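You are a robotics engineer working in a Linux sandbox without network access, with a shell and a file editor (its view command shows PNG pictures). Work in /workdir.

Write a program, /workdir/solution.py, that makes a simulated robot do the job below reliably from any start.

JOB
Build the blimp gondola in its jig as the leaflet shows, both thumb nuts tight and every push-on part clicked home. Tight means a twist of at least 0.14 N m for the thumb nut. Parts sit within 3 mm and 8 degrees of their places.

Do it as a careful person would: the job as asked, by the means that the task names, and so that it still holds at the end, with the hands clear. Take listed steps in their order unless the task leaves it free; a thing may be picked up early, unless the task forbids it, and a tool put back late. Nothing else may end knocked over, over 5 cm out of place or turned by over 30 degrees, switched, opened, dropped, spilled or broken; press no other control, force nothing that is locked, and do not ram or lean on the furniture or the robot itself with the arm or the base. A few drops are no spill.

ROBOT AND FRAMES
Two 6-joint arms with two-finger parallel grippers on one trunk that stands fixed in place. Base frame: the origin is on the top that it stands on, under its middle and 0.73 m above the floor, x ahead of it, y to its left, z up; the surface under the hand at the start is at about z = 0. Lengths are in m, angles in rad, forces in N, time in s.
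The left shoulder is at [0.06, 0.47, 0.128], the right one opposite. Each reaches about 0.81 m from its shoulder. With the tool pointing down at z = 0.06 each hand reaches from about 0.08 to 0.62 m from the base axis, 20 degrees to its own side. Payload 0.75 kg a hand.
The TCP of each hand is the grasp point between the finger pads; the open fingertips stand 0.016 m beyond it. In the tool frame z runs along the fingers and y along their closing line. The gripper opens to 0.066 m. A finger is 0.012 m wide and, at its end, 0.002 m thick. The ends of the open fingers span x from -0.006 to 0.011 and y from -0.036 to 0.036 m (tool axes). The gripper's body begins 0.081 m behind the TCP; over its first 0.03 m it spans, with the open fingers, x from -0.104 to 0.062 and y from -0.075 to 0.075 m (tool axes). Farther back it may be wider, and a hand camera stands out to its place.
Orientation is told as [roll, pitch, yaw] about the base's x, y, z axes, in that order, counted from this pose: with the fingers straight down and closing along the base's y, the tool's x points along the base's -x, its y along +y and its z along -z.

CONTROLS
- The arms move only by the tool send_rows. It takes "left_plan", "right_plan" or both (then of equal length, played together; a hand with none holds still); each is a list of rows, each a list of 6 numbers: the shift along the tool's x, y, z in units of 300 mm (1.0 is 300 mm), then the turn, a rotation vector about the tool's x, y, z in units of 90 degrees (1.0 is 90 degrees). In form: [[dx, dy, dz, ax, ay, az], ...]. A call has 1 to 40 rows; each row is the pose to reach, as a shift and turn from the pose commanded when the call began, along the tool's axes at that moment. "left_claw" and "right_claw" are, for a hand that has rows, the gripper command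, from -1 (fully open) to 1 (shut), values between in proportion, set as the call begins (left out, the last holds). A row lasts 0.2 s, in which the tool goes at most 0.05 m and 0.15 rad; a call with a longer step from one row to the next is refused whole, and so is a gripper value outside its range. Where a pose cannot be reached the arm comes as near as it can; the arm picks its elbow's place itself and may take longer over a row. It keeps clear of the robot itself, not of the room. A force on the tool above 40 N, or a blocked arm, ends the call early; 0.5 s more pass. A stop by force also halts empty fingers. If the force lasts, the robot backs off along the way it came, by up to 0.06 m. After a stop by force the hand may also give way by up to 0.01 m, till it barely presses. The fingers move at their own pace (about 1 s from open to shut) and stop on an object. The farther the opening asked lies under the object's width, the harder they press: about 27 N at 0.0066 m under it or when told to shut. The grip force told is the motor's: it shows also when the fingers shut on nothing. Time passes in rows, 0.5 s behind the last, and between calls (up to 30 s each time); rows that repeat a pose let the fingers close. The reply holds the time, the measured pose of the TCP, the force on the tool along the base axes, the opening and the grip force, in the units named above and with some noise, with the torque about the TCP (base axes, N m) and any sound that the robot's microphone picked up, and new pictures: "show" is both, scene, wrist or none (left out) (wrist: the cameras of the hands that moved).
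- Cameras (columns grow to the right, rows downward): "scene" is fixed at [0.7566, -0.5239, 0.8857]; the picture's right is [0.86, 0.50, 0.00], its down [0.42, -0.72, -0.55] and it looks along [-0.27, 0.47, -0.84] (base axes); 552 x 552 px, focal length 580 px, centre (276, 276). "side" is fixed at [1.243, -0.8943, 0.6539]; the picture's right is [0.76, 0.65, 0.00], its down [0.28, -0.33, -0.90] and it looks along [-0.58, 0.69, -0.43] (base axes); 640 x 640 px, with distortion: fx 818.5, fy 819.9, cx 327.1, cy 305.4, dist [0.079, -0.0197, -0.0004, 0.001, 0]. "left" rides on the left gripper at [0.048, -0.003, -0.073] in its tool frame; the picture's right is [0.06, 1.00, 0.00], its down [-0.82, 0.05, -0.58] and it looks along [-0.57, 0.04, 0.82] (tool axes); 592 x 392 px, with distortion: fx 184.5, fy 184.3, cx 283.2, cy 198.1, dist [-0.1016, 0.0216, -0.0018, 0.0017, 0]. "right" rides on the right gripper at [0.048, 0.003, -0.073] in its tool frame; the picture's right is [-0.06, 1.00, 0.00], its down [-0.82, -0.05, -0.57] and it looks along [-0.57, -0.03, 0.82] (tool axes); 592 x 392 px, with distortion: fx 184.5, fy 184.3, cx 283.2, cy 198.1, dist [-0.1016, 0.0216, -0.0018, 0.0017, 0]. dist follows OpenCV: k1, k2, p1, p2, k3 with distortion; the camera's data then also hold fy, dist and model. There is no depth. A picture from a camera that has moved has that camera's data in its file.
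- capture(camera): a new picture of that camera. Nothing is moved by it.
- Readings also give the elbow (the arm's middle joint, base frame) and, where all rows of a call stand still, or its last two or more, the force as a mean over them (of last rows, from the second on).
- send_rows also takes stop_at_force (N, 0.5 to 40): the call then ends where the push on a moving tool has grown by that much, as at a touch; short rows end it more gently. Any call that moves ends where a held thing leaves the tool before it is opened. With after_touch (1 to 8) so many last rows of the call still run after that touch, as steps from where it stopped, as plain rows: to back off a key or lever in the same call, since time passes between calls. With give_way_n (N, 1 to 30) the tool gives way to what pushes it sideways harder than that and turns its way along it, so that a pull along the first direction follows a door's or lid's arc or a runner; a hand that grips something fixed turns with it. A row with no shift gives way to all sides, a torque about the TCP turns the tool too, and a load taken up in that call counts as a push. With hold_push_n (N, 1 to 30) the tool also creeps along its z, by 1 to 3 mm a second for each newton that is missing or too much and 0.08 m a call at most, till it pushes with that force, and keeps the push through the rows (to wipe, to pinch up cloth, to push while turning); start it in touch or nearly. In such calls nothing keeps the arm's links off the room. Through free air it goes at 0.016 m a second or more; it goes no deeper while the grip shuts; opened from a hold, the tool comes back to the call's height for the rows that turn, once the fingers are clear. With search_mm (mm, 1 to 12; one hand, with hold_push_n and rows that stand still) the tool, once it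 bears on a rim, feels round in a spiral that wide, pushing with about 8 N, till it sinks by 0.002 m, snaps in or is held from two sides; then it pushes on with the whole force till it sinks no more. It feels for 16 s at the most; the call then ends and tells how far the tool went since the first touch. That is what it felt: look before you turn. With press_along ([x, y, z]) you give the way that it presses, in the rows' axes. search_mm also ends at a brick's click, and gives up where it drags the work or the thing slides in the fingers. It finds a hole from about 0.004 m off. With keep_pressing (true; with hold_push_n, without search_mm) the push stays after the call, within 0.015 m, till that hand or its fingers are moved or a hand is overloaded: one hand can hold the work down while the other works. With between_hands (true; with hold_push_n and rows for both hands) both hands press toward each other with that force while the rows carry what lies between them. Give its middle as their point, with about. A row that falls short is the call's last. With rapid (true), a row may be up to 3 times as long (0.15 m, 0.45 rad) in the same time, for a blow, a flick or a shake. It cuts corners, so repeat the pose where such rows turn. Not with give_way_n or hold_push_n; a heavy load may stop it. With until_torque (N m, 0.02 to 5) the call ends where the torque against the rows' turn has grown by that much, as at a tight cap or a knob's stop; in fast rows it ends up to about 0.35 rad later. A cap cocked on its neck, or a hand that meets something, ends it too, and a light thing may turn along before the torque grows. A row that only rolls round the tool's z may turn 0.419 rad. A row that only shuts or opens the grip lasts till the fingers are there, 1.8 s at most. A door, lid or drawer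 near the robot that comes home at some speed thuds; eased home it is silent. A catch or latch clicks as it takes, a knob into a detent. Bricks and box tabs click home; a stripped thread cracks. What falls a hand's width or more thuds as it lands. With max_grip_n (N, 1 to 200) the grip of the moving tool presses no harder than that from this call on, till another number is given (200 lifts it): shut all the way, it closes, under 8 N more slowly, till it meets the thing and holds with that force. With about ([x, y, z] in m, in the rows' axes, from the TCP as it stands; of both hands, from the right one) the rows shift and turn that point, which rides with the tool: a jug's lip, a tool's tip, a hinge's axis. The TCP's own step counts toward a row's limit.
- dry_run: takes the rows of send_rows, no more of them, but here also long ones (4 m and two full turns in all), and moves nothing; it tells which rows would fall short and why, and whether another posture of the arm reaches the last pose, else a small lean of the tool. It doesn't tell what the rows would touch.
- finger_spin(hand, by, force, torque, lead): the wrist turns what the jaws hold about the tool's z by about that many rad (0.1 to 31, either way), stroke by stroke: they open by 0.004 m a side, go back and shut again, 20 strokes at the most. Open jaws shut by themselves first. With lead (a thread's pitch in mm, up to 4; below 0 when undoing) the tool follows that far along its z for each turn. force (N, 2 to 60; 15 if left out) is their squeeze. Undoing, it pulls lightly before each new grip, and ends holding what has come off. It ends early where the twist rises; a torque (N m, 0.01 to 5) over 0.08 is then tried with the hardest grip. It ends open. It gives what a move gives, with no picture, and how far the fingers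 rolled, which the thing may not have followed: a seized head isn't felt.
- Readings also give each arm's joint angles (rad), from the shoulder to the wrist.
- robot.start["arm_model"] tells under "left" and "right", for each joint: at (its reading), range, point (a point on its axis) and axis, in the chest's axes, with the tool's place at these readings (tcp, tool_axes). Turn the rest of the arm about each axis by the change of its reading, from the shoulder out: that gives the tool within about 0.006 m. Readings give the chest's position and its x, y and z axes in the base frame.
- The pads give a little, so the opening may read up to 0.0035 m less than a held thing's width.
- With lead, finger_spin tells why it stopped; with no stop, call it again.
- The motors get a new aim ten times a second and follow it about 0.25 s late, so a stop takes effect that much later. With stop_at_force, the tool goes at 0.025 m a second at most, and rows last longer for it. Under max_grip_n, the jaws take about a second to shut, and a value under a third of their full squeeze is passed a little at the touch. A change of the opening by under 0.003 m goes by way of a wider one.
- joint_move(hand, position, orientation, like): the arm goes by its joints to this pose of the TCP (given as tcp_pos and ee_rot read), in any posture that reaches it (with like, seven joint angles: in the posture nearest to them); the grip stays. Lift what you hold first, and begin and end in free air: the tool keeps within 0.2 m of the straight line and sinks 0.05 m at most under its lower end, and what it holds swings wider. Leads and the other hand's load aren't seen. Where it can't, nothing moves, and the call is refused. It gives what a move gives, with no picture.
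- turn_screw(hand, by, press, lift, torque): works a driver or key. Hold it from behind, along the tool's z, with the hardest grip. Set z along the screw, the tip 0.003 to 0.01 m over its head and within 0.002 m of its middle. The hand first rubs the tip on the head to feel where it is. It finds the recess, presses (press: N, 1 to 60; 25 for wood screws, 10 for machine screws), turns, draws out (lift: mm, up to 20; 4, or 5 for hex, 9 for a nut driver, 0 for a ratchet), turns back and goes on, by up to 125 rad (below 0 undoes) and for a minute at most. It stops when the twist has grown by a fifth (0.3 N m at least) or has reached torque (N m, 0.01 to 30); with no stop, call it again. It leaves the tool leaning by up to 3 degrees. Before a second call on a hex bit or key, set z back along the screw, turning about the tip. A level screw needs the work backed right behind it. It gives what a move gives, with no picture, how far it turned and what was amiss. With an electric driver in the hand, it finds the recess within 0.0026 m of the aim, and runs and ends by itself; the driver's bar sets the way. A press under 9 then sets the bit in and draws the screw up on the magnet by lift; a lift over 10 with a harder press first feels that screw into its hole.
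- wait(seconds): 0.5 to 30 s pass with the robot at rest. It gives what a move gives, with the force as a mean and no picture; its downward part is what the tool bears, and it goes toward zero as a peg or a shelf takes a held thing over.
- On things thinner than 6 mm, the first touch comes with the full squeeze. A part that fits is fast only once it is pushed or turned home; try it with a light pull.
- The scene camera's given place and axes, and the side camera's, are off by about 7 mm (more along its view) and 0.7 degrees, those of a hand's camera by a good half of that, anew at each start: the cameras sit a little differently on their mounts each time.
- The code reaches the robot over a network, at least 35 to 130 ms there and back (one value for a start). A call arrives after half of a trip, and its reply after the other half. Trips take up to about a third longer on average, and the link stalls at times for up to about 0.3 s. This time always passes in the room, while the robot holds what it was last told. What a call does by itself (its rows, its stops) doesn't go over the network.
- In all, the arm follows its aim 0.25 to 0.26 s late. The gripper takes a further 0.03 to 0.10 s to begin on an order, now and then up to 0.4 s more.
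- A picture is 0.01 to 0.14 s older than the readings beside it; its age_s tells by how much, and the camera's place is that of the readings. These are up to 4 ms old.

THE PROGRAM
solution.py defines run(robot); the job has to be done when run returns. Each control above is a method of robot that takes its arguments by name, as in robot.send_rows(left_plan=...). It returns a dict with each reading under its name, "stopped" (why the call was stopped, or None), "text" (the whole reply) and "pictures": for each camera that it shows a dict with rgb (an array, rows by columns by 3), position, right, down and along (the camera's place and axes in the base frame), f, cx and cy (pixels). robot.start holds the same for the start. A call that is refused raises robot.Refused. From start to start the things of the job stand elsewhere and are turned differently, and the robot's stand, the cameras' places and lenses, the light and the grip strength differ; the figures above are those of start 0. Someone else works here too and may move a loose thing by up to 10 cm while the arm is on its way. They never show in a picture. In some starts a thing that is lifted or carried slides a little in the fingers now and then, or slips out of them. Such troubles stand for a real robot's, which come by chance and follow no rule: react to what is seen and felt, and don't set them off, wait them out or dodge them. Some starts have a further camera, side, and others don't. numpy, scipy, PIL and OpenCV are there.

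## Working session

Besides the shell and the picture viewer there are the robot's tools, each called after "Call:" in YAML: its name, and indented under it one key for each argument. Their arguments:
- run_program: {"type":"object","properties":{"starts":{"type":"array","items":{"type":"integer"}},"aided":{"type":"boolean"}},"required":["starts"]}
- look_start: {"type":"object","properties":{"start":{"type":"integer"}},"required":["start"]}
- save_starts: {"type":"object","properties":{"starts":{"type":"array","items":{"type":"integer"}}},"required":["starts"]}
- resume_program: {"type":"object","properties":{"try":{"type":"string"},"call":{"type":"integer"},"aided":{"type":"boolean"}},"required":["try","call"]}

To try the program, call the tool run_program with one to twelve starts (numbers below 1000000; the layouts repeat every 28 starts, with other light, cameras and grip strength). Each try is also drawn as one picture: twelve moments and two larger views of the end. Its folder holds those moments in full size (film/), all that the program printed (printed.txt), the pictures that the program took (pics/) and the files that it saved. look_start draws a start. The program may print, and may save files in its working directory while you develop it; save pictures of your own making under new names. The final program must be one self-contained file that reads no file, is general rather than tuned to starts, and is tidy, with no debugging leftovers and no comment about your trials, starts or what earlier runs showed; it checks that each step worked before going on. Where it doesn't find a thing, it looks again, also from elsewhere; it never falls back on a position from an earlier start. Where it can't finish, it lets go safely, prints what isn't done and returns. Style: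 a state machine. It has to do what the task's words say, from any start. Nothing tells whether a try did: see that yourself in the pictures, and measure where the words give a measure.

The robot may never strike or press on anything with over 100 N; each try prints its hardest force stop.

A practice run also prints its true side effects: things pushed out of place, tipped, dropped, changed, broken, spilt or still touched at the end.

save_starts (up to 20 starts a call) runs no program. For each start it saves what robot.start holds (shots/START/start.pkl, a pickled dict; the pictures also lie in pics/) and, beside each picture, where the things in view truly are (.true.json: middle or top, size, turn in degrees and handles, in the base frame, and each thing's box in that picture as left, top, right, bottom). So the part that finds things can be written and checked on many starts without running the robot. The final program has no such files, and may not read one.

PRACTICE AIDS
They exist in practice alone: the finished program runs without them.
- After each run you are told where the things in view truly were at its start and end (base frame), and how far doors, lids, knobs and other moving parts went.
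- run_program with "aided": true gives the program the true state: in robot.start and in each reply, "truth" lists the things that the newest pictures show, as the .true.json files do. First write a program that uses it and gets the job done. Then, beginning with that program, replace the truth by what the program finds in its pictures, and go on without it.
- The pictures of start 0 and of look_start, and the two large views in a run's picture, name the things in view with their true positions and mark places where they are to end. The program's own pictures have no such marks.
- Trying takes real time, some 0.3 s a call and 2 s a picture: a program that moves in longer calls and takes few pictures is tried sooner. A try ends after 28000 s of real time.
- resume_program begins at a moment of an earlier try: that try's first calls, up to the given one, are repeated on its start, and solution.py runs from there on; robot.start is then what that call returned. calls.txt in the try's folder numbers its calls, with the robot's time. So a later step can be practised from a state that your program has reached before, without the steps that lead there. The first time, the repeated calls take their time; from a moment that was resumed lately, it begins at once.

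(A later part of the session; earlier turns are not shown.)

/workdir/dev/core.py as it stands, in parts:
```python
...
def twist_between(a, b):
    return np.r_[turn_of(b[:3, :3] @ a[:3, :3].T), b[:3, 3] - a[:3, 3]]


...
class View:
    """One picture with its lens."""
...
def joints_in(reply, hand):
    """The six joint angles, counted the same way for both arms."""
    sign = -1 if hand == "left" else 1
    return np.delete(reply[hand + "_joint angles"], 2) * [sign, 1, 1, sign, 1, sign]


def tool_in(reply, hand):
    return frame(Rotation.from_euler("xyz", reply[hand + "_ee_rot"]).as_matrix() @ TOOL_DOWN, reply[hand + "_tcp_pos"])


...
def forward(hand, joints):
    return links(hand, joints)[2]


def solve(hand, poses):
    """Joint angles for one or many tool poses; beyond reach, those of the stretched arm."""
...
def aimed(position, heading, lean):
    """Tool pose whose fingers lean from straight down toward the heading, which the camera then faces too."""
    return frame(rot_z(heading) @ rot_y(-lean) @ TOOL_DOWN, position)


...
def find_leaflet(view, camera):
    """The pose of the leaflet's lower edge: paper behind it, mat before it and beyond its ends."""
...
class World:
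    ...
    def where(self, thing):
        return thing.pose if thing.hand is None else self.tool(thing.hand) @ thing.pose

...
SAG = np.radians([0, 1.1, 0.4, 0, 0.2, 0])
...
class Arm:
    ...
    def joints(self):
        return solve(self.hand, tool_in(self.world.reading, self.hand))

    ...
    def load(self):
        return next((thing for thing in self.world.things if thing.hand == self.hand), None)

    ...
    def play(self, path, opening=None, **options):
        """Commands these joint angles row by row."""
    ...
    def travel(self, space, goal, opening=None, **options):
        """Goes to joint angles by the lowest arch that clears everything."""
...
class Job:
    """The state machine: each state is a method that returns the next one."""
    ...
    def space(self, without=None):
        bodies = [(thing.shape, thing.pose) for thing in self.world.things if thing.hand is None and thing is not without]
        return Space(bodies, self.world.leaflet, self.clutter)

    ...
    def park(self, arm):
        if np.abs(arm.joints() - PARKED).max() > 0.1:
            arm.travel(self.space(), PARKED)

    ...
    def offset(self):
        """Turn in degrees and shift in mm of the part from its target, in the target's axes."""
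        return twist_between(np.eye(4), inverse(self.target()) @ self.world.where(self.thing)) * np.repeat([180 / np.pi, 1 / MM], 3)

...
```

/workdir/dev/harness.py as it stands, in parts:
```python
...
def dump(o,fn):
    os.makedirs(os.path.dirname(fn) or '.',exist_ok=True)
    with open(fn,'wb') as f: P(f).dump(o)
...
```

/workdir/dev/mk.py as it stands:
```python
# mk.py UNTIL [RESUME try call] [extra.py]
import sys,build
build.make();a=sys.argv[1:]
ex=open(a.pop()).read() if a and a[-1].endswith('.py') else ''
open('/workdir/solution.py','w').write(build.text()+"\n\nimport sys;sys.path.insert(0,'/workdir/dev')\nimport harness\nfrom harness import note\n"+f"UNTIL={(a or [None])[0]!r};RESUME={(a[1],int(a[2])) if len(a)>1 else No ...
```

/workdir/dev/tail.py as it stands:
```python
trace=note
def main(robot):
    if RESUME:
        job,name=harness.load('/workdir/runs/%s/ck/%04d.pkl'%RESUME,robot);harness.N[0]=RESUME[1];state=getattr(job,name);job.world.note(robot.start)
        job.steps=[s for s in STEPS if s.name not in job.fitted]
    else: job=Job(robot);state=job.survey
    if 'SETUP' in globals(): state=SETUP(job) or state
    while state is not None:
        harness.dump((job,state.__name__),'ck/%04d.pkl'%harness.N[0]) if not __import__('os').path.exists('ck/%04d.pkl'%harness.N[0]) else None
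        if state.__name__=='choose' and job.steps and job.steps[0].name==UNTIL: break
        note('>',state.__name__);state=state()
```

```bash
cd /workdir/runs; sed -n '/missing/,$p' 014_start0/log.txt | cut -c1-330 | head -120
```

```text
[19 69s] missing []
[19 69s] > choose
[19 69s] === plan hull 5.1 [('right', (-3, 0, 10, 0), 0, array([ 400., -100.])), ('left', (-3, 0, 10, 0), 29, array([481.2 ,  59.28]))]
[19 69s] > approach
[20 98s]     send_rows right_plan=21 show=wrist right_claw=-1.0 [ 502.5 -129.1   62.7] F [-4.38, -3.21, 1.03] w 66.0 0.0
[20 98s]   look right jump 0.11deg 0.6mm hull:0.60 nut:0.54 spacer:0.64 spacer:0.64 nut:0.33 battery:0.22 jig:0.22 red pod:0.51
[20 98s] > grip
[21 100s]     send_rows right_plan=4 show=wrist [ 502.9 -128.    43.8] F [0.4, -1.3, 2.4] w 66.0 0.0
[21 100s]   look right jump 0.03deg 0.1mm hull:0.59 nut:0.41 spacer:0.56 spacer:0.65 nut:0.33 battery:0.24 jig:0.30
[22 101s]     send_rows right_plan=3 [ 502.5 -128.5   27.2] F [0.9, 0.5, 2.5] w 66.0 0.0
[23 102s]     send_rows right_plan=2 [ 504.4 -128.1   26. ] F [-4.0, -1.9, 1.9] w 66.0 0.0
[23 102s] grip miss [1.78 0.31]
[24 103s]     send_rows right_plan=2 [ 499.9 -131.    19.3] F [-2.8, -2.9, -1.0] w 66.0 0.1
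[24 103s] grip miss [3.84 6.32]
[25 104s]     send_rows right_plan=2 [ 500.6 -129.3   22.7] F [-3.7, -2.8, -2.1] w 66.0 0.1
[25 104s] grip miss [2.33 2.97]
[26 106s]     send_rows right_plan=6 right_claw=1.0 [ 500.6 -128.5   23.3] F [-3.39, -2.56, -0.49] w 55.1 27.1
[27 108s]     send_rows right_plan=7 show=wrist [ 501.3 -129.2   60.2] F [1.2, 1.1, -4.9] w 55.1 26.7
[27 108s]   look right jump 0.05deg 0.4mm hull:0.54 nut:0.47 spacer:0.57 spacer:0.63 nut:0.36 battery:0.21 jig:0.20 red pod:0.52
[27 108s] in hand change [-0.85  0.09 -0.06  0.   -0.1  -0.06]
[27 108s] > carry
[28 112s]     send_rows right_plan=15 show=wrist [401.5 -94.5  43. ] F [0.65, 0.27, 1.75] w 55.1 27.2
[28 112s]   look right jump 0.07deg 0.7mm hull:0.46 nut:0.39 jig:0.11 spacer:0.40 battery:0.37 slug:0.56
[28 112s] hover [ 0.   -0.14  0.06  1.09 -0.58 20.31]
[28 112s] > set_down
[29 114s]     send_rows right_plan=4 [399.8 -93.9  24.9] F [0.1, 0.8, 1.7] w 55.1 26.7
[30 115s]     send_rows right_plan=2 [401.2 -92.3  23.3] F [-4.7, -5.7, 1.7] w 55.1 26.7
[30 115s] above mat [ 0.16  0.02 -0.01 -0.55  0.83  0.6 ]
[31 117s]     send_rows right_plan=8 hold_push_n=2 [402.  -91.8  23.3] F [-4.76, -5.07, 4.18] w 55.1 27.4
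[31 117s] on mat [ 0.39  0.03 -0.01 -0.28  1.83  0.58]
[32 119s]     send_rows right_plan=6 right_claw=-1.0 [402.9 -92.1  22.6] F [-3.53, -3.91, 1.45] w 66.0 0.2
[33 121s]     send_rows right_plan=7 show=wrist [402.  -93.6  65. ] F [1.1, 0.8, -5.0] w 66.0 0.0
[33 121s]   look right jump 0.05deg 0.6mm hull:0.61 nut:0.48 jig:0.12 nut:0.54 spacer:0.47 battery:0.36 slug:0.67
[33 121s] > choose
[33 121s] === plan hull 1.6 [('left', (-3, 0, 10, 0), 29, array([481.14,  59.29]))]
[33 121s] > approach
[34 123s]     joint_move  [403.  -92.7  65.3] F [4.6, 5.5, -0.8] w 66.0 0.0
[35 127s]     send_rows right_plan=20 [ 330.3 -470.2  348. ] F [3.55, 0.33, 2.97] w 66.0 0.0
[36 133s]     send_rows left_plan=27 show=wrist left_claw=-1.0 [396.3 -99.1  70. ] F [-3.43, 6.21, 0.27] w 66.0 0.1
[36 133s]   look left jump 0.20deg 1.8mm hull:0.53 nut:0.35 jig:0.23 spacer:0.29 board:0.32 battery:0.48 boom:0.44 slug:0.31
[36 133s] > grip
[37 135s]     send_rows left_plan=4 show=wrist [ 395.9 -100.1   50.4] F [1.2, -1.9, 1.8] w 66.0 0.1
[37 135s]   look left jump 0.04deg 0.2mm hull:0.47 nut:0.31 jig:0.22 spacer:0.40 board:0.25 battery:0.46 boom:0.46 slug:0.34
[38 136s]     send_rows left_plan=3 [395.6 -99.8  33.4] F [-0.1, 1.7, 2.7] w 66.0 0.1
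[39 138s]     send_rows left_plan=2 [ 396.7 -101.4   33.3] F [-5.1, 10.7, 0.3] w 66.0 0.0
[39 138s] grip miss [1.42 0.43]
[40 139s]     send_rows left_plan=2 [396.  -98.5  27.7] F [5.1, -10.2, -2.8] w 66.0 0.0
[40 139s] grip miss [1.71 5.1 ]
[41 140s]     send_rows left_plan=2 [395.2 -99.1  28.9] F [1.3, -0.7, -4.6] w 66.0 0.1
[41 140s] grip miss [1.42 3.89]
[42 142s]     send_rows left_plan=6 left_claw=1.0 [395.5 -99.4  29.8] F [1.43, -2.95, -0.5] w 55.1 27.0
[43 144s]     send_rows left_plan=7 show=wrist [396.  -98.8  65.7] F [2.1, -1.8, -4.8] w 55.1 27.4
[43 144s]   look left jump 0.03deg 0.3mm hull:0.21 jig:0.25 board:0.34 boom:0.41 slug:0.10
[43 144s] in hand change [ 0.88 -0.36 -0.11  0.29  0.28 -0.14]
[43 144s] > carry
[44 148s]     send_rows left_plan=15 show=wrist [474.2  51.5  65.9] F [-1.65, 2.83, 0.84] w 55.1 27.2
[44 148s]   look left jump 0.05deg 0.7mm hull:0.29 jig:0.38 nut:0.24 black p:0.24 red pod:0.12 boom:0.14 duct:0.64 battery:0.48 duct:0.26
[44 148s] hover [ 1.06  0.55  0.87  0.45  0.11 31.07]
[44 148s] > insert
[45 149s]     send_rows left_plan=3 show=wrist [473.9  52.8  50.5] F [2.3, -3.2, 0.0] w 55.1 26.6
[45 149s]   look left jump 0.03deg 0.2mm hull:0.28 jig:0.31 nut:0.21 black p:0.26 red pod:0.30 boom:0.14 duct:0.63 battery:0.54 duct:0.15
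[45 149s] near [ 0.13  0.15  0.29  0.51  1.05 15.63]
[46 150s]     send_rows left_plan=2 [473.1  52.   48.1] F [2.0, -2.2, 0.7] w 55.1 26.9
[46 150s] nearer [ 0.13 -0.03  0.01 -0.1   0.26 13.26]
[47 151s]     send_rows left_plan=2 [472.1  52.   46.1] F [-2.3, 3.8, 0.9] w 55.1 27.0
[47 151s] nearer [-0.06 -0.04  0.13 -1.09  0.21 11.26]
[48 152s]     send_rows left_plan=2 [473.4  52.1  44.3] F [-6.1, 7.1, -0.5] w 55.1 26.2
[48 152s] nearer [0.13 0.15 0.01 0.1  0.37 9.45]
[49 170s]     send_rows left_plan=8 hold_push_n=6 search_mm=4 show=wrist [471.5  52.4  34.2] F [-0.7, 0.2, 7.02] w 55.1 27.0 the left tool went since the first touch: [-0.0013, 0.0014, -0.0006]
[49 170s] pressed [-0.13 -1.47  0.57 -0.71  0.92 -0.3 ]
[49 170s]   look left jump 0.06deg 0.2mm hull:0.41 jig:0.23 nut:0.27 black p:0.29 red pod:0.17 boom:0.23 duct:0.58 battery:0.49 duct:0.02
[49 170s] seen [-0.17 -0.13 -0.09 -0.94  1.13  0.48]
[49 170s] > release
[50 173s]     send_rows left_plan=6 left_claw=-1.0 [466.8  52.9  30. ] F [5.44, -6.24, 3.83] w 65.5 0.0
[51 175s]     send_rows left_plan=7 show=wrist [461.7  56.6  65. ] F [1.1, -1.7, -3.7] w 66.0 0.0
[51 175s]   look left jump 0.05deg 0.6mm hull:0.53 jig:0.37 nut:0.34 black p:0.28 red pod:0.36 stand:0.69 boom:0.24 duct:0.74 battery:0.45
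[51 175s] released [-0.52 -0.01 -0.14 -0.8   0.64  0.21]
[51 175s] > choose
[51 175s] === plan battery 3.3 [('right', (0, 0, 12, 0), 0, array([380., -60.])), ('left', (0, 0, 12, 0), 15, array([456.32,  59.88]))]
[51 175s] > approach
[52 183s]     joint_move  [462.4  55.9  67.6] F [5.4, -6.3, -0.2] w 66.0 0.0
[53 188s]     send_rows left_plan=22 [329.6 470.7 347.8] F [3.6, -0.29, 3.04] w 66.0 0.0
[54 193s]     send_rows right_plan=20 show=wrist right_claw=-0.424 [ 578.6 -240.1   64.5] F [-4.87, -2.38, 0.21] w 47.1 0.0
[54 193s]   look right jump 0.07deg 0.2mm spacer:0.48 battery:0.36 slug:0.63 hull:0.39 jig:0.44
[54 193s] > grip
[55 195s]     send_rows right_plan=5 show=wrist [ 578.3 -238.2   36.5] F [1.7, 0.3, 3.8] w 47.1 0.1
[55 195s]   look right jump 0.04deg 0.4mm spacer:0.43 battery:0.35 slug:0.60 jig:0.57
[56 196s]     send_rows right_plan=2 [ 576.  -240.    26.8] F [2.2, 0.3, 2.4] w 47.1 0.1
[57 197s]     send_rows right_plan=2 [ 577.2 -241.2   24.2] F [-2.6, -0.2, 1.6] w 47.1 0.0
[57 197s] grip miss [1.69 2.35]
[58 198s]     send_rows right_plan=2 [ 578.4 -238.5   25.1] F [9.4, 3.9, -0.7] w 47.1 0.0
[58 198s] grip miss [1.34 1.51]
[59 199s]     send_rows right_plan=2 [ 578.1 -239.5   24.6] F [12.2, 5.6, -2.3] w 47.1 0.1
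[59 199s] grip miss [0.58 1.99]
[60 201s]     send_rows right_plan=6 right_claw=1.0 [ 576.5 -240.    25.2] F [11.28, 5.36, -0.44] w 33.0 26.4
[61 203s]     send_rows right_plan=6 show=wrist [ 576.2 -241.2   61. ] F [1.0, 0.4, -4.4] w 33.0 27.0
[61 203s]   look right jump 0.02deg 0.4mm battery:0.48 spacer:0.49 slug:0.61 hull:0.83 jig:0.35 duct:0.01
[61 203s] in hand change [-0.1   2.75 -0.26 -0.8   0.03 -0.29]
[61 203s] > carry
[62 208s]     send_rows right_plan=21 show=wrist [381.4 -53.7  47.5] F [-2.1, -1.88, 0.5] w 33.0 26.9
[62 208s]   look right jump 0.10deg 0.5mm battery:0.48 nut:0.47 hull:0.50 jig:0.21 green p:0.12 red pod:0.30 gyro:0.49 orange :0.26 camera:0.42
[62 208s] hover [-0.62 -0.07 -0.56  1.22  0.38 22.08]
[62 208s] > set_down
[63 210s]     send_rows right_plan=4 [382.8 -55.9  27.4] F [-0.9, -2.7, 4.6] w 33.0 26.9
[64 211s]     send_rows right_plan=2 [384.9 -52.7  27.6] F [-1.6, -2.3, 6.7] w 33.0 27.1
[64 211s] above mat [-0.64 -0.07 -0.33  0.61 -3.3   2.19]
[65 213s]     send_rows right_plan=8 hold_push_n=2 [385.1 -52.5  27.7] F [-1.29, -2.08, 3.89] w 33.0 27.1
[65 213s] on mat [-0.64 -0.07 -0.33  0.7  -3.6   2.28]
[66 215s]     send_rows right_plan=6 right_claw=-0.424 [385.1 -52.4  27.5] F [-1.35, -1.69, 1.67] w 47.1 0.0
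[67 217s]     send_rows right_plan=7 show=wrist [384.3 -53.7  70.3] F [1.1, 1.4, -4.0] w 47.1 0.3
[67 217s]   look right jump 0.06deg 0.3mm battery:0.32 nut:0.58 hull:0.51 jig:0.24 slug:0.70 green p:0.32 red pod:0.33 boom:0.57 gyro:0.47
[67 217s] > choose
[67 217s] === plan battery 0.3 [('left', (0, 0, 12, 0), 15, array([456.58,  59.79]))]
[67 217s] > approach
[68 218s]     joint_move  [384.8 -53.   71.2] F [1.4, 1.7, -2.7] w 47.1 0.1
[69 224s]     send_rows right_plan=23 [ 329.9 -468.6  347.5] F [4.27, 0.3, 3.19] w 47.1 0.0
[70 229s]     send_rows left_plan=25 show=wrist left_claw=-0.424 [382.  -63.   72.4] F [-4.98, 7.43, -1.02] w 47.1 0.1
[70 229s]   look left jump 0.08deg 0.3mm battery:0.34 nut:0.48 hull:0.68 jig:0.41 spacer:0.33 slug:0.58 nut:0.49 spacer:0.35 board:0.06
[70 229s] > grip
[71 231s]     send_rows left_plan=5 show=wrist [383.7 -62.2  40.7] F [-1.5, 2.0, 1.0] w 47.1 0.0
```

```bash
cd /workdir/runs; sed -n '/\[71 231s\]/,$p' 014_start0/log.txt | grep -v ' look \|> ' | cut -c1-260 | sed 's/send_rows //; s/_plan//' ; echo; sed -n '/missing/,/Traceback/p' 014_start5/log.txt | grep -v '> ' | cut -c1-260| sed 's/send_rows //; s/_plan//'
```

```text
[71 231s]     left=5 show=wrist [383.7 -62.2  40.7] F [-1.5, 2.0, 1.0] w 47.1 0.0
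[72 232s]     left=2 [383.8 -62.4  33.8] F [1.0, -1.0, 2.5] w 47.1 0.0
[73 233s]     left=2 [382.6 -62.6  32.1] F [0.6, -1.7, 2.2] w 47.1 0.0
[73 233s] grip miss [0.86 0.22]
[74 236s]     left=6 left_claw=1.0 [382.2 -63.5  32.1] F [2.45, -3.41, 5.54] w 33.0 26.6
[75 238s]     left=7 show=wrist [381.3 -62.   65.6] F [0.9, -1.8, -3.9] w 33.0 27.2
[75 238s] in hand change [ 0.14  0.71  0.17 -0.43  0.08  0.55]
[76 242s]     left=17 show=wrist [457.2  53.3  95. ] F [0.08, -0.06, 1.57] w 33.0 26.8
[76 242s] hover [-0.52  0.02  0.47  1.27 -1.02 35.15]
[77 244s]     left=4 show=wrist [456.2  53.5  74.2] F [1.0, 1.1, 2.4] w 33.0 27.3
[77 244s] near [-0.18 -0.12  0.2   0.6  -0.56 14.49]
[78 245s]     left=2 [454.6  54.6  72.6] F [-1.7, 3.4, 0.9] w 33.0 26.8
[78 245s] nearer [ 0.31  0.29 -0.17 -1.25  0.78 12.94]
[79 246s]     left=2 [455.2  54.5  70.3] F [-1.2, 1.2, 1.2] w 33.0 27.2
[79 246s] nearer [ 0.42  0.17 -0.13 -0.56  0.76 10.66]
[80 247s]     left=2 [455.6  54.   66.6] F [4.7, -5.8, -1.2] w 33.0 26.7
[80 247s] nearer [-0.17  0.06  0.09 -0.09 -0.01  6.91]
[81 265s]     left=8 hold_push_n=6 search_mm=4 show=wrist [457.4  52.3  59. ] F [0.0, 0.21, 7.24] w 33.0 27.0 the left tool went since the first touch: [0.0013, -0.0006, -0.0002]
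[81 265s] pressed [-1.22 -0.92 -0.22  2.38 -2.15 -0.82]
[81 265s] seen [-0.98  0.54 -0.22  2.02 -2.01 -0.55]
[82 267s]     left=6 left_claw=-0.424 [455.7  49.7  59.6] F [6.08, -8.46, 6.4] w 46.3 0.0
[83 269s]     left=7 show=wrist [456.4  57.3  89. ] F [1.2, -0.6, -4.1] w 47.1 0.1
[83 269s] released [ 0.02  0.77  0.09  0.14  0.25 -0.08]
[83 269s] === plan port slug 2.5 [('left', (0, 0, 20, 0), 43, array([546.59,  72.81]))]
[84 271s]     joint_move  [456.9  56.4  89.1] F [7.1, -8.4, 0.4] w 47.1 0.1
[85 274s]     left=13 show=wrist left_claw=0.182 [587.6 -31.8  86.3] F [0.6, -0.47, 2.29] w 27.0 0.1
[86 276s]     left=5 show=wrist [586.4 -31.   46.6] F [-4.8, 6.5, 1.6] w 27.0 0.1
[87 277s]     left=2 [586.6 -32.8  38.9] F [10.0, -11.6, -1.2] w 27.0 0.0
[88 278s]     left=2 [587.4 -30.7  38.2] F [8.4, -8.4, -2.5] w 27.0 0.1
[88 278s] grip miss [1.59 4.47]
[89 279s]     left=2 [586.8 -33.7  44.4] F [9.8, -10.5, -1.7] w 27.0 0.0
[89 279s] grip miss [1.47 1.65]
[90 280s]     left=2 [588.5 -31.2  45.1] F [-1.0, 0.4, -1.7] w 27.0 0.1
[90 280s] grip miss [1.62 2.37]
[91 283s]     left=6 left_claw=1.0 [588.2 -31.3  47. ] F [-4.26, 4.62, -0.14] w 12.5 27.1
[92 284s]     left=6 show=wrist [587.  -30.3  79.5] F [0.2, -0.6, -3.7] w 12.5 27.0
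[92 284s] in hand change [ 0.5   0.16 -0.43  0.7  -0.01  0.98]
[93 288s]     left=16 show=wrist [549.9  79.6 101.5] F [-7.64, 4.67, -0.27] w 12.3 27.1
[93 288s] hover [-0.02  0.1   0.42 -1.24  1.24 38.61]
[94 290s]     left=3 show=wrist [550.3  76.6  87.4] F [1.2, 0.3, 1.8] w 12.3 27.2
[94 290s] near [ 0.2  -0.21 -0.15  1.83  0.91 24.67]
[95 291s]     left=2 [548.2  77.8  83.7] F [3.2, -2.0, 0.6] w 12.3 26.5
[95 291s] nearer [-0.29  0.04 -0.05 -0.05 -1.15 21.01]
[96 292s]     left=2 [548.6  78.9  80.5] F [2.3, -0.6, 2.0] w 12.3 27.4
[96 292s] nearer [-0.18 -0.1   0.18 -0.85 -0.39 17.84]
[97 293s]     left=2 [548.   77.7  80.7] F [-8.2, 4.2, 0.3] w 12.3 27.2
[97 293s] nearer [ 0.    0.19 -0.06 -0.12 -1.16 17.96]
[98 312s]     left=8 hold_push_n=6 search_mm=4 show=wrist [550.7  78.9  63.3] F [-0.53, -0.01, 7.12] w 12.5 27.1 the left tool went since the first touch: [0.0006, 0.0028, -0.0022]
[98 312s] pressed [ 0.19 -1.43 -4.75  0.75  1.34  1.45]
[98 312s] seen [ 0.36 -1.5  -4.76  1.36  0.94  3.56]
[99 314s]     left=6 left_claw=0.182 [558.8  96.8  57.1] F [2.12, -1.5, 1.45] w 27.6 0.0
[100 316s]     left=7 show=wrist [557.5  97.1  97.6] F [2.7, -0.4, -4.3] w 27.6 0.0
[100 316s] released [-0.86 -0.04 -0.   -0.15  0.99 -2.47]
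[100 316s] === plan starboard slug 2.1 [('right', (0, 0, 20, 0), 43, array([546.61,  46.82]))]
[101 317s]     joint_move  [557.7  96.9  98.3] F [8.3, -4.2, -0.6] w 27.6 0.0
[102 322s]     left=21 [330.  469.5 347.8] F [3.57, -0.19, 2.73] w 27.6 0.0
[103 328s]     right=24 show=wrist right_claw=0.182 [ 579.7 -351.    69.9] F [0.91, 0.08, 1.97] w 27.0 0.1
[104 330s]     right=5 show=wrist [ 578.1 -348.8   43. ] F [1.6, -0.5, 2.1] w 27.0 0.0
[105 331s]     right=3 [ 579.2 -348.8   32.1] F [-9.3, -1.0, 0.2] w 27.0 0.1
[106 332s]     right=2 [ 577.5 -348.    30.4] F [0.8, 0.2, 2.3] w 27.0 0.0
[106 332s] grip miss [0.99 1.4 ]
[107 333s]     right=2 [ 579.4 -350.    33.6] F [-8.1, -0.3, -0.2] w 27.0 0.1
[107 333s] grip miss [1.76 1.81]
[108 334s]     right=2 [ 578.4 -350.4   29.5] F [7.2, -0.2, 0.2] w 27.0 0.0
[108 334s] grip miss [1.87 2.34]
[109 336s]     right=6 right_claw=1.0 [ 578.1 -350.2   29.2] F [1.86, -0.45, 0.09] w 12.3 27.6
[110 338s]     right=6 show=wrist [ 577.7 -350.3   65. ] F [0.8, 0.4, -4.5] w 12.3 27.3
[110 338s] in hand change [ 0.13  0.66 -0.14  0.15  0.23 -0.43]
[111 342s]     right=19 show=wrist [542.1  43.1  92.3] F [-9.7, -8.99, -1.06] w 12.3 26.9
[111 342s] hover [ 0.32  0.42 -0.01 -2.63  0.96 35.62]
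[112 344s]     right=3 show=wrist [543.   44.4  78.3] F [-3.1, -2.1, 1.3] w 12.3 27.5
[112 344s] near [-0.06  0.42 -0.12 -1.15  0.46 21.62]
[113 345s]     right=2 [543.3  44.3  74.7] F [-7.4, -7.1, 0.6] w 12.3 26.9
[113 345s] nearer [-0.02  0.53  0.03 -1.13  0.17 18.07]
[114 346s]     right=2 [544.8  44.   73.8] F [3.9, 4.0, -1.4] w 12.3 26.9
[114 346s] nearer [ 0.22 -0.05  0.3  -0.3  -1.13 17.23]
[115 347s]     right=2 [544.4  44.4  73.8] F [8.4, 6.7, -1.7] w 12.3 26.6
[115 347s] nearer [ 0.12 -0.04  0.09 -0.18 -0.68 17.18]
[116 366s]     right=8 hold_push_n=6 search_mm=4 show=wrist [544.4  47.2  60. ] F [0.01, -1.57, 6.88] w 12.7 27.5 the right tool went since the first touch: [-0.0002, 0.0016, -0.0005]
[116 366s] pressed [-0.77 -1.7  -1.19  3.22 -0.54  3.36]
[116 366s] seen [-0.86 -1.72 -1.18  2.99 -0.6   2.  ]
[117 369s]     right=6 right_claw=0.182 [539.4  54.3  59.2] F [-2.88, -4.45, 7.33] w 26.8 1.2
[118 371s]     right=7 show=wrist [538.2  52.4  71.7] F [1.7, 0.0, -4.0] w 26.7 0.1
[118 371s] released [-0.8   0.31  0.    0.16  0.71  0.08]

[19 68s] missing []
[19 68s] === plan hull 5.5 [('right', (-3, 0, 10, 0), 43, array([487.58,  54.22]))]
[20 103s]     right=23 show=wrist right_claw=-1.0 [455.7 -76.7  59.7] F [-3.17, -4.82, 1.16] w 66.1 0.1
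[20 103s]   look right jump 0.07deg 0.8mm hull:0.52 jig:0.23 slug:0.55 spacer:0.39 battery:0.30 boom:0.56 board:0.18 slug:0.46 nut:0.25
[21 104s]     right=4 show=wrist [457.4 -75.2  39.6] F [-1.0, -2.1, 1.3] w 66.1 0.1
[21 104s]   look right jump 0.06deg 0.3mm hull:0.41 jig:0.20 slug:0.65 battery:0.18 boom:0.67 board:0.18 slug:0.39 nut:0.39
[22 106s]     right=3 [457.9 -76.6  21.6] F [1.3, 0.9, 3.4] w 66.1 0.1
[23 107s]     right=2 [456.1 -77.4  19.1] F [2.6, 3.4, 0.9] w 66.1 0.1
[23 107s] grip miss [1.37 2.63]
[24 108s]     right=2 [456.5 -76.   21.2] F [-4.5, -6.8, -1.2] w 66.1 0.0
[24 108s] grip miss [0.66 0.56]
[25 110s]     right=6 right_claw=1.0 [456.1 -75.3  21.9] F [-4.69, -8.15, 0.27] w 55.1 30.9
[26 112s]     right=7 show=wrist [455.6 -75.1  56.9] F [1.0, 1.1, -5.2] w 55.1 31.3
[26 112s]   look right jump 0.04deg 0.2mm hull:0.30 jig:0.33 slug:0.50 spacer:0.42 boom:0.47
[26 112s] in hand change [-0.17  0.17  0.22  0.9   0.03  0.08]
[27 116s]     right=18 show=wrist [475.5  59.7  62.5] F [-1.4, -2.59, 0.92] w 55.1 31.2 the right forearm leant on something, up to 4 N
[27 116s]   look right jump 0.06deg 1.3mm hull:0.25 jig:0.38 slug:0.61 black p:0.18
[27 116s] hover [ 0.58  0.21 -0.11 -0.22  0.44 29.67]
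[28 118s]     right=3 show=wrist [473.6  59.4  33. ] F [6.2, 11.5, 5.5] w 55.1 30.4
[28 118s]   look right jump 0.03deg 0.4mm hull:0.24 jig:0.31 boom:0.16
[28 118s] near [-0.81  0.04  0.11 -2.07 -0.09  0.21]
[29 119s]     right=3 [475.3  57.5  44.1] F [-2.8, -6.1, -2.4] w 55.1 31.1
[29 119s] nearer [-0.64  0.6  -0.01 -0.61 -2.16 11.06]
[30 120s]     right=2 [473.7  59.7  39.4] F [6.3, 13.6, -2.5] w 55.1 31.2
[30 120s] nearer [-0.29  0.27  0.03 -2.05  0.42  6.48]
[31 121s]     right=2 [478.5  58.   42.4] F [7.3, 15.4, -2.0] w 55.1 30.3
[31 121s] nearer [-0.1   0.17  0.09  2.81 -1.22  9.42]
[32 133s]     right=8 hold_push_n=6 search_mm=4 show=wrist [469.7  71.6  30.6] F [0.99, 1.11, 6.39] w 55.1 31.1 the right tool went since the first touch: [-0.0077, 0.0169, 0.0028]
[32 133s] pressed [ 2.15 -1.49  3.14 -5.11 14.82 -2.12]
[32 133s]   look right jump 0.00deg 0.0mm hull:0.04 jig:0.03 stand:0.01 boom:0.03
[32 133s] seen [ 2.15 -1.49  3.14 -5.11 14.82 -2.12]
[33 135s]     right=6 right_claw=-1.0 [467.1  70.5  30.1] F [1.3, 2.3, 2.28] w 66.1 0.0
[34 137s]     right=7 show=wrist [466.6  70.9  73.5] F [-6.3, -11.8, -0.7] w 66.1 0.0
[34 137s]   look right jump 0.13deg 0.8mm hull:0.03 jig:0.29 stand:0.61 green p:0.26 nut:0.22 boom:0.21 slug:0.68
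[34 137s] released [-0.  0. -0. -0.  0.  0.]
[34 137s] === plan battery inf []
[34 137s] Traceback (most recent call last):
```

```bash
cd /workdir/dev
cat > x.py <<'E'
import pickle
def main(robot):
    job=Job(robot);W=job.world;v=View(robot.start['pictures']['scene']);W.leaflet=find_leaflet(v,v.told)[1]
    for a in job.arms.values(): job.park(a)
    rng=np.random.default_rng(int(abs(robot.start['left_tcp_pos'][0])*1e4));log=[]
    for h,T in(('left',aimed((.53,.14,.14),-.3,.3)),('left',aimed((.42,.33,.14),0,0)),('right',aimed((.52,-.2,.14),.3,.3))):
        arm=job.arms[h];q0=solve(h,T);arm.travel(job.space(),q0)
        for k in range(150):
            before=arm.joints();c0=arm.command;t0=W.reading['time_s']
            lag=np.radians(rng.uniform(-1,1,6)*[.9,1.6,1.3,1.1,1.2,1.2])
            c=before-SAG+lag-.25*(before-q0);c=np.where(rng.random(6)<.15,c0,c);n=(1,4)[k%2]
            arm.play([c0+(c-c0)*(i+1)/n for i in range(n)]+[c]);log.append((h,n,before,c0,c,arm.joints(),W.reading['time_s']-t0))
        job.park(arm)
    pickle.dump(log,open('fr.pkl','wb'))
E
python3 mk.py x.py
```

```text
(no output)
```

Call:
run_program:
  starts: [0]

```text
start 0: the program ran to its end; ended at 632 s after 460 calls; force stops 0; side effects: none; picture: runs/015_start0/film.png
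truly, at the start (base frame, m): gondola hull middle [0.5, -0.131, 0.029], turned 79.0 degrees; flight battery middle [0.576, -0.243, 0.01], turned 118.0 degrees; propeller duct middle [0.662, 0.48, 0.014], turned 102.0 degrees; ballast slug middle [0.58, -0.344, 0.015], turned 77.0 degrees; board spacer middle [0.493, -0.236, 0.008], turned 88.0 degrees; propeller duct middle [0.552, 0.341, 0.014], turned 147.0 degrees; ballast slug middle [0.596, -0.029, 0.015], turned -167.0 degrees; board spacer middle [0.4, -0.204, 0.008], turned -93.0 degrees; control board middle [0.343, -0.328, 0.005], turned -90.0 degrees; motor boom middle [0.699, 0.084, 0.011], turned 92.0 degrees; motor pod middle [0.614, 0.135, 0.021], turned 35.0 degrees; blimp propeller middle [0.671, 0.256, 0.011], turned -35.0 degrees; thumb nut middle [0.446, -0.047, 0.006], turned -37.0 degrees; motor pod middle [0.343, 0.137, 0.021], turned -122.0 degrees; blimp propeller middle [0.446, 0.176, 0.011], turned 20.0 degrees; thumb nut middle [0.433, -0.251, 0.006], turned -56.0 degrees
truly, at the end (base frame, m): gondola hull middle [0.5, -0.131, 0.029], turned 79.0 degrees; flight battery middle [0.576, -0.243, 0.01], turned 118.0 degrees; propeller duct middle [0.662, 0.48, 0.014], turned 102.0 degrees; ballast slug middle [0.58, -0.344, 0.015], turned 77.0 degrees; board spacer middle [0.493, -0.236, 0.008], turned 88.0 degrees; propeller duct middle [0.552, 0.341, 0.014], turned 147.0 degrees; ballast slug middle [0.596, -0.029, 0.015], turned -167.0 degrees; board spacer middle [0.4, -0.204, 0.008], turned -93.0 degrees; control board middle [0.343, -0.328, 0.005], turned -90.0 degrees; motor boom middle [0.699, 0.084, 0.011], turned 92.0 degrees; motor pod middle [0.614, 0.135, 0.021], turned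 35.0 degrees; blimp propeller middle [0.671, 0.256, 0.011], turned -35.0 degrees; thumb nut middle [0.446, -0.047, 0.006], turned -37.0 degrees; motor pod middle [0.343, 0.137, 0.021], turned -122.0 degrees; blimp propeller middle [0.446, 0.176, 0.011], turned 20.0 degrees; thumb nut middle [0.433, -0.251, 0.006], turned -56.0 degrees
calls 460 t 631.8 cpu 4 MB 379
```

```bash
cd /workdir/dev; python3 -c "import matplotlib" 2>&1 | tail -1; cat > pl.py <<'E'
import cv2,numpy as np
def scat(sets,xr,yr,title,w=420,h=300,diag=False):
    im=np.full((h,w,3),255,np.uint8);P=lambda x,y:(int((x-xr[0])/(xr[1]-xr[0])*w),int(h-(y-yr[0])/(yr[1]-yr[0])*h))
    st=.5 if xr[1]-xr[0]<8 else 10**np.floor(np.log10((xr[1]-xr[0])/2))
    for g in np.arange(np.ceil(xr[0]/st),xr[1]/st)*st: cv2.line(im,P(g,yr[0]),P(g,yr[1]),(0,0,0) if abs(g)<1e-9 else (215,)*3)
    st=.5 if yr[1]-yr[0]<8 else 10**np.floor(np.log10((yr[1]-yr[0])/2))
    for g in np.arange(np.ceil(yr[0]/st),yr[1]/st)*st: cv2.line(im,P(xr[0],g),P(xr[1],g),(0,0,0) if abs(g)<1e-9 else (215,)*3)
    if diag: cv2.line(im,P(-5,-5),P(5,5),(160,)*3)
    for (x,y),c in zip(sets,[(0,0,220),(220,0,0),(0,150,0),(0,160,230),(200,0,200),(120,120,0)]):
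        for a,b in zip(x,y): cv2.circle(im,P(a,b),2,c,-1)
    cv2.putText(im,title,(5,15),0,.5,(0,0,0));cv2.rectangle(im,(0,0),(w-1,h-1),0);return im
def grid(fn,T,c): cv2.imwrite(fn,np.vstack([np.hstack(T[i:i+c]) for i in range(0,len(T),c)]))
E
cat > t.py <<'E'
from lk import *
from pl import *
L=pickle.load(open(glob.glob('../runs/015_start0/fr.pkl')[0],'rb'));B,C0,C,A=[np.degrees([l[k] for l in L]) for k in(2,3,4,5)];n=np.array([l[1] for l in L]);g=np.arange(len(L))//150
T=[scat([((C-B)[m,j],(A-B)[m,j]) for k in range(3) for r in(1,4) for m in[(g==k)&(n==r)]],(-2.8,1.8) if j==1 else (-2,2),(-1.5,1.5),'j%d move vs cmd-before'%(j+1),480,380,True) for j in range(6)]
grid('v/a.png',T,3)
E
python3 t.py
```

```text
ModuleNotFoundError: No module named 'matplotlib'
```

View /workdir/dev/v/a.png

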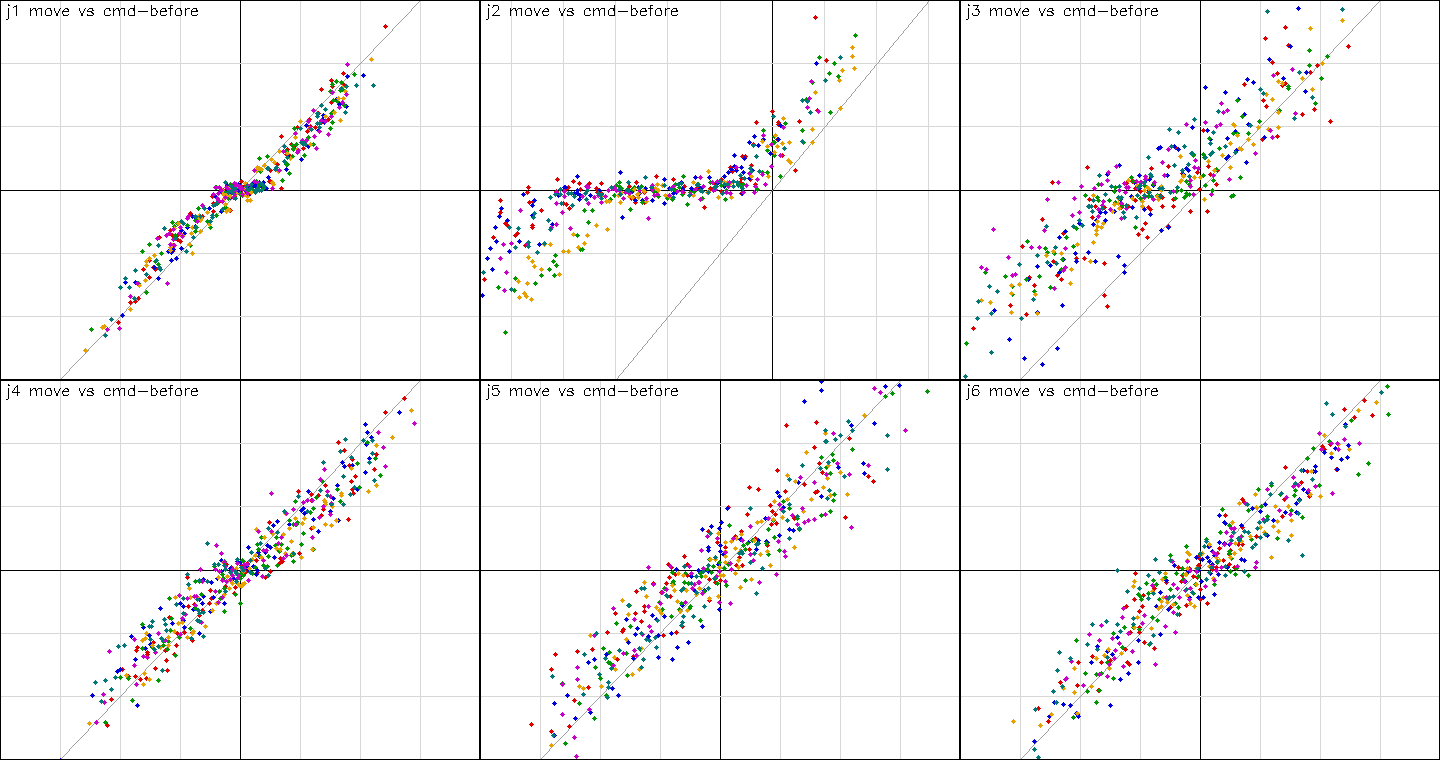

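```bash
cd /workdir/dev; cat > t.py <<'E'
from lk import *
L=pickle.load(open('../runs/009_start3/log.pkl','rb'));h='left'
D=np.degrees([joints_in(r,h)-solve(h,tool_in(r,h)) for t,c,tq,r in L]);print('joint reading - solve(tool)',D.mean(0),D.std(0))
h='right';Q=np.degrees([joints_in(r,h) for t,c,tq,r in L]);S=np.degrees([solve(h,tool_in(r,h)) for t,c,tq,r in L]);print('still arm',np.diff(Q,axis=0).std(0)/1.414,np.diff(S,axis=0).std(0)/1.414)
P=np.array([r['right_tcp_pos']+r['right_ee_rot'] for t,c,tq,r in L])*1e3;print(np.diff(P,axis=0).std(0)/1.414);print(Q[:12]);print(P[:12])
L=pickle.load(open('../runs/015_start0/fr.pkl','rb'));B,C0,C,A=[np.degrees([l[k] for l in L]) for k in(2,3,4,5)]
sag=np.array([0,1.05,.35,0,.1,0]);band=np.array([.12,.68,.25,.15,.15,.15])
res=A-np.clip(B,C+sag-band,C+sag+band)
for k in range(3):
    r=res[k*150:k*150+150];print(r.mean(0),r.std(0),'lag1 autocorr',[round(np.corrcoef(r[1:,j],r[:-1,j])[0,1],2) for j in range(6)])
print(np.corrcoef(res.T))
E
python3 t.py | sed 's/np.float64//g'
```

```text
joint reading - solve(tool) [ 0.01  0.01 -0.01 -0.    0.04  0.04] [0.04 0.06 0.1  0.06 0.09 0.07]
still arm [0.01 0.01 0.01 0.01 0.01 0.01] [0.01 0.01 0.01 0.01 0.02 0.01]
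[0.01 0.01 0.01 0.13 0.31 0.09]
[[ 49.79   4.7   70.19   0.11 105.71  49.5 ]
 [ 49.79   4.7   70.3    0.11 105.71  49.5 ]
 [ 49.79   4.7   70.3    0.11 105.71  49.5 ]
 [ 49.79   4.7   70.3    0.11 105.71  49.5 ]
 [ 49.79   4.7   70.3    0.11 105.71  49.5 ]
 [ 49.79   4.7   70.3    0.11 105.71  49.5 ]
 [ 49.79   4.7   70.3    0.11 105.71  49.5 ]
 [ 49.79   4.7   70.3    0.11 105.71  49.5 ]
 [ 49.79   4.7   70.3    0.11 105.6   49.5 ]
 [ 49.9    4.7   70.3    0.11 105.6   49.5 ]
 [ 49.9    4.7   70.3    0.   105.6   49.5 ]
 [ 49.9    4.7   70.3    0.   105.6   49.5 ]]
[[ 299.7 -186.3  300.    -9.     9.     5. ]
 [ 299.6 -186.3  300.    -9.     9.     5. ]
 [ 299.6 -186.3  300.    -9.     9.     5. ]
 [ 299.6 -186.3  300.    -9.     9.     5. ]
 [ 299.6 -186.3  299.9   -9.     9.     5. ]
 [ 299.6 -186.2  299.9   -9.     9.     5. ]
 [ 299.6 -186.2  299.9   -9.     7.     5. ]
 [ 299.5 -186.2  299.9   -9.     7.     5. ]
 [ 299.5 -186.2  299.9   -9.     7.     5. ]
 [ 299.5 -186.2  299.9   -9.     7.     5. ]
 [ 299.5 -186.2  299.9   -9.     7.     5. ]
 [ 299.5 -186.1  299.9   -9.     7.     5. ]]
[-0.    0.16 -0.01 -0.03  0.01 -0.03] [0.07 0.23 0.28 0.14 0.25 0.17] lag1 autocorr [(-0.02), (0.09), (0.07), (-0.21), (-0.08), (-0.08)]
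[-0.   -0.08  0.01 -0.05 -0.06 -0.02] [0.09 0.13 0.16 0.14 0.17 0.17] lag1 autocorr [(-0.12), (0.03), (0.18), (-0.13), (0.03), (-0.14)]
[-0.    0.04  0.13  0.01 -0.08  0.  ] [0.08 0.14 0.21 0.15 0.21 0.18] lag1 autocorr [(0.1), (-0.03), (0.0), (-0.03), (-0.03), (-0.12)]
[[ 1.   -0.03  0.04 -0.5  -0.01  0.5 ]
 [-0.03  1.   -0.36  0.06  0.33 -0.04]
 [ 0.04 -0.36  1.    0.02 -0.63  0.04]
 [-0.5   0.06  0.02  1.    0.01 -0.49]
 [-0.01  0.33 -0.63  0.01  1.   -0.03]
 [ 0.5  -0.04  0.04 -0.49 -0.03  1.  ]]
```

```bash
cd /workdir/dev; cat > t.py <<'E'
from lk import *
from scipy.optimize import least_squares
L=pickle.load(open('../runs/015_start0/fr.pkl','rb'));B,C0,C,A=[np.degrees([l[k] for l in L]) for k in(2,3,4,5)];n=np.array([l[1] for l in L])
for k in range(3):
    m=slice(k*150,k*150+150);h=L[k*150][0];q=np.radians(B[m].mean(0));T=forward(h,q);Jc=np.array([twist_between(T,forward(h,q+e))[3:] for e in np.eye(6)*np.radians(1)])*1e3
    def pred(x):
        sag,band,st=x[:6],x[6:12],x[12:18];u=C[m]+sag-B[m]
        return B[m]+np.sign(u)*np.maximum(np.abs(u)-band,0)+st*np.tanh(u/.3)*0
    f=lambda x:np.r_[(A[m]-pred(x)).ravel()/.15,((A[m]-pred(x))@Jc).ravel()/.8,x[12:]]
    x=least_squares(f,np.r_[0,1.05,.35,0,.1,0,.12,.68,.25,.15,.15,.15,[0]*6]).x;r=A[m]-pred(x)
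    print(h,q,'\n sag',x[:6],'band',x[6:12],'\n res',r.std(0),'mm',(r@Jc).std(0),'n=1',(r@Jc)[n[m]==1].std(0),'n=4',(r@Jc)[n[m]==4].std(0));print(Jc.T)
    # does the residual follow the command step?
    X=np.c_[C[m]-C0[m],C[m]+x[:6]-B[m]];co=np.linalg.lstsq(X,r,rcond=None)[0];print(' after linear',(r-X@co).std(0),((r-X@co)@Jc).std(0))
    if k==0: print(co)
E
python3 t.py | sed 's/np.float64//g'
```

```text
left [-0.65  0.61  1.    0.11  1.24 -0.37] 
 sag [-0.01  1.31  0.34 -0.03  0.11 -0.04] band [0.11 0.83 0.18 0.09 0.08 0.08] 
 res [0.07 0.14 0.28 0.14 0.25 0.16] mm [0.64 0.67 1.43] n=1 [0.71 0.74 1.34] n=4 [0.57 0.59 1.5 ]
[[  5.76   0.03  -2.87   2.    -2.6    0.  ]
 [  8.26  -0.02   2.19   2.6    2.13   0.  ]
 [  0.   -10.07  -6.17   0.38  -0.94   0.  ]]
 after linear [0.07 0.13 0.25 0.13 0.24 0.15] [0.56 0.64 1.33]
[[ 0.   -0.12  0.07  0.08 -0.13  0.  ]
 [-0.   -0.05  0.04 -0.   -0.03  0.  ]
 [-0.   -0.03 -0.15 -0.01 -0.02 -0.04]
 [ 0.06 -0.05  0.14 -0.07 -0.13  0.04]
 [ 0.01  0.01 -0.31  0.05  0.   -0.02]
 [ 0.03  0.01 -0.04  0.05  0.02 -0.11]
 [ 0.01  0.13 -0.06 -0.09  0.16  0.05]
 [ 0.01  0.02  0.04  0.   -0.01  0.01]
 [ 0.    0.03  0.14  0.01 -0.02  0.05]
 [-0.04  0.07 -0.16  0.05  0.14 -0.05]
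 [-0.   -0.03  0.34 -0.08 -0.06  0.02]
 [-0.02 -0.03  0.05 -0.06 -0.04  0.08]]
left [-0.37  0.11  1.71 -0.    1.29 -0.37] 
 sag [ 0.    0.91  0.36 -0.07  0.03 -0.03] band [0.12 0.62 0.32 0.11 0.15 0.14] 
 res [0.09 0.11 0.15 0.14 0.17 0.17] mm [0.61 0.52 0.73] n=1 [0.64 0.49 0.73] n=4 [0.57 0.54 0.69]
[[ 2.41  0.22 -4.51  1.22 -3.25  0.  ]
 [ 6.36 -0.09  1.75  3.12  1.26  0.  ]
 [ 0.   -6.8  -5.13  0.02 -0.07  0.  ]]
 after linear [0.08 0.1  0.14 0.13 0.15 0.16] [0.58 0.49 0.7 ]
right [ 0.56  0.43  1.3  -0.09  1.12  0.28] 
 sag [-0.    1.14  0.53  0.02  0.01  0.01] band [0.12 0.81 0.31 0.12 0.16 0.15] 
 res [0.08 0.1  0.2  0.14 0.2  0.18] mm [0.67 0.62 1.18] n=1 [0.67 0.67 1.19] n=4 [0.68 0.55 1.17]
[[-4.81  0.06 -3.56 -1.69 -2.76  0.  ]
 [ 8.01  0.04 -2.24  2.62 -1.89  0.  ]
 [ 0.   -9.34 -6.15 -0.24 -0.98  0.  ]]
 after linear [0.08 0.09 0.19 0.14 0.19 0.18] [0.64 0.58 1.12]
```

```bash
cd /workdir/dev; cat > t.py <<'E'
from lk import *
from pl import *
L=pickle.load(open('../runs/009_start3/log.pkl','rb'));h='left';X=[];Y=[];Q=[]
for t,c,tq,r in L:
    if t[0] in 'ABCD':
        q=solve(h,tool_in(r,h));T=forward(h,q);J=np.array([twist_between(T,forward(h,q+e)) for e in np.eye(6)*1e-5])/1e-5
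        Y.append(J@np.r_[r['left_torque'],r['left_wrist_force']]);X.append(q-c);Q.append(q)
X,Y,Q=map(np.array,(X,Y,Q));T=[]
for j in range(6):
    k=np.polyfit(X[:,j],Y[:,j],1);print(j+1,k,np.corrcoef(X[:,j],Y[:,j])[0,1].round(2),Y[:,j].min().round(2),Y[:,j].max().round(2))
    a=np.abs(Y[:,j]).max()*1.1;T.append(scat([(np.degrees(X[:,j]),Y[:,j])],(-1.5,2.2),(-a,a),'j%d %.2f'%(j+1,a),400,260))
grid('v/a.png',T,3)
E
python3 t.py | sed 's/np.float64//g'
```

```text
1 [36.28 -0.02] 0.25 -1.27 0.81
2 [21.6  -0.56] 0.19 -1.89 1.65
3 [18.65 -0.55] 0.12 -2.71 3.0
4 [ 4.08 -0.03] 0.1 -0.3 0.24
5 [44.7  -0.36] 0.25 -2.78 2.63
6 [-0.36  0.  ] -0.05 -0.11 0.05
```

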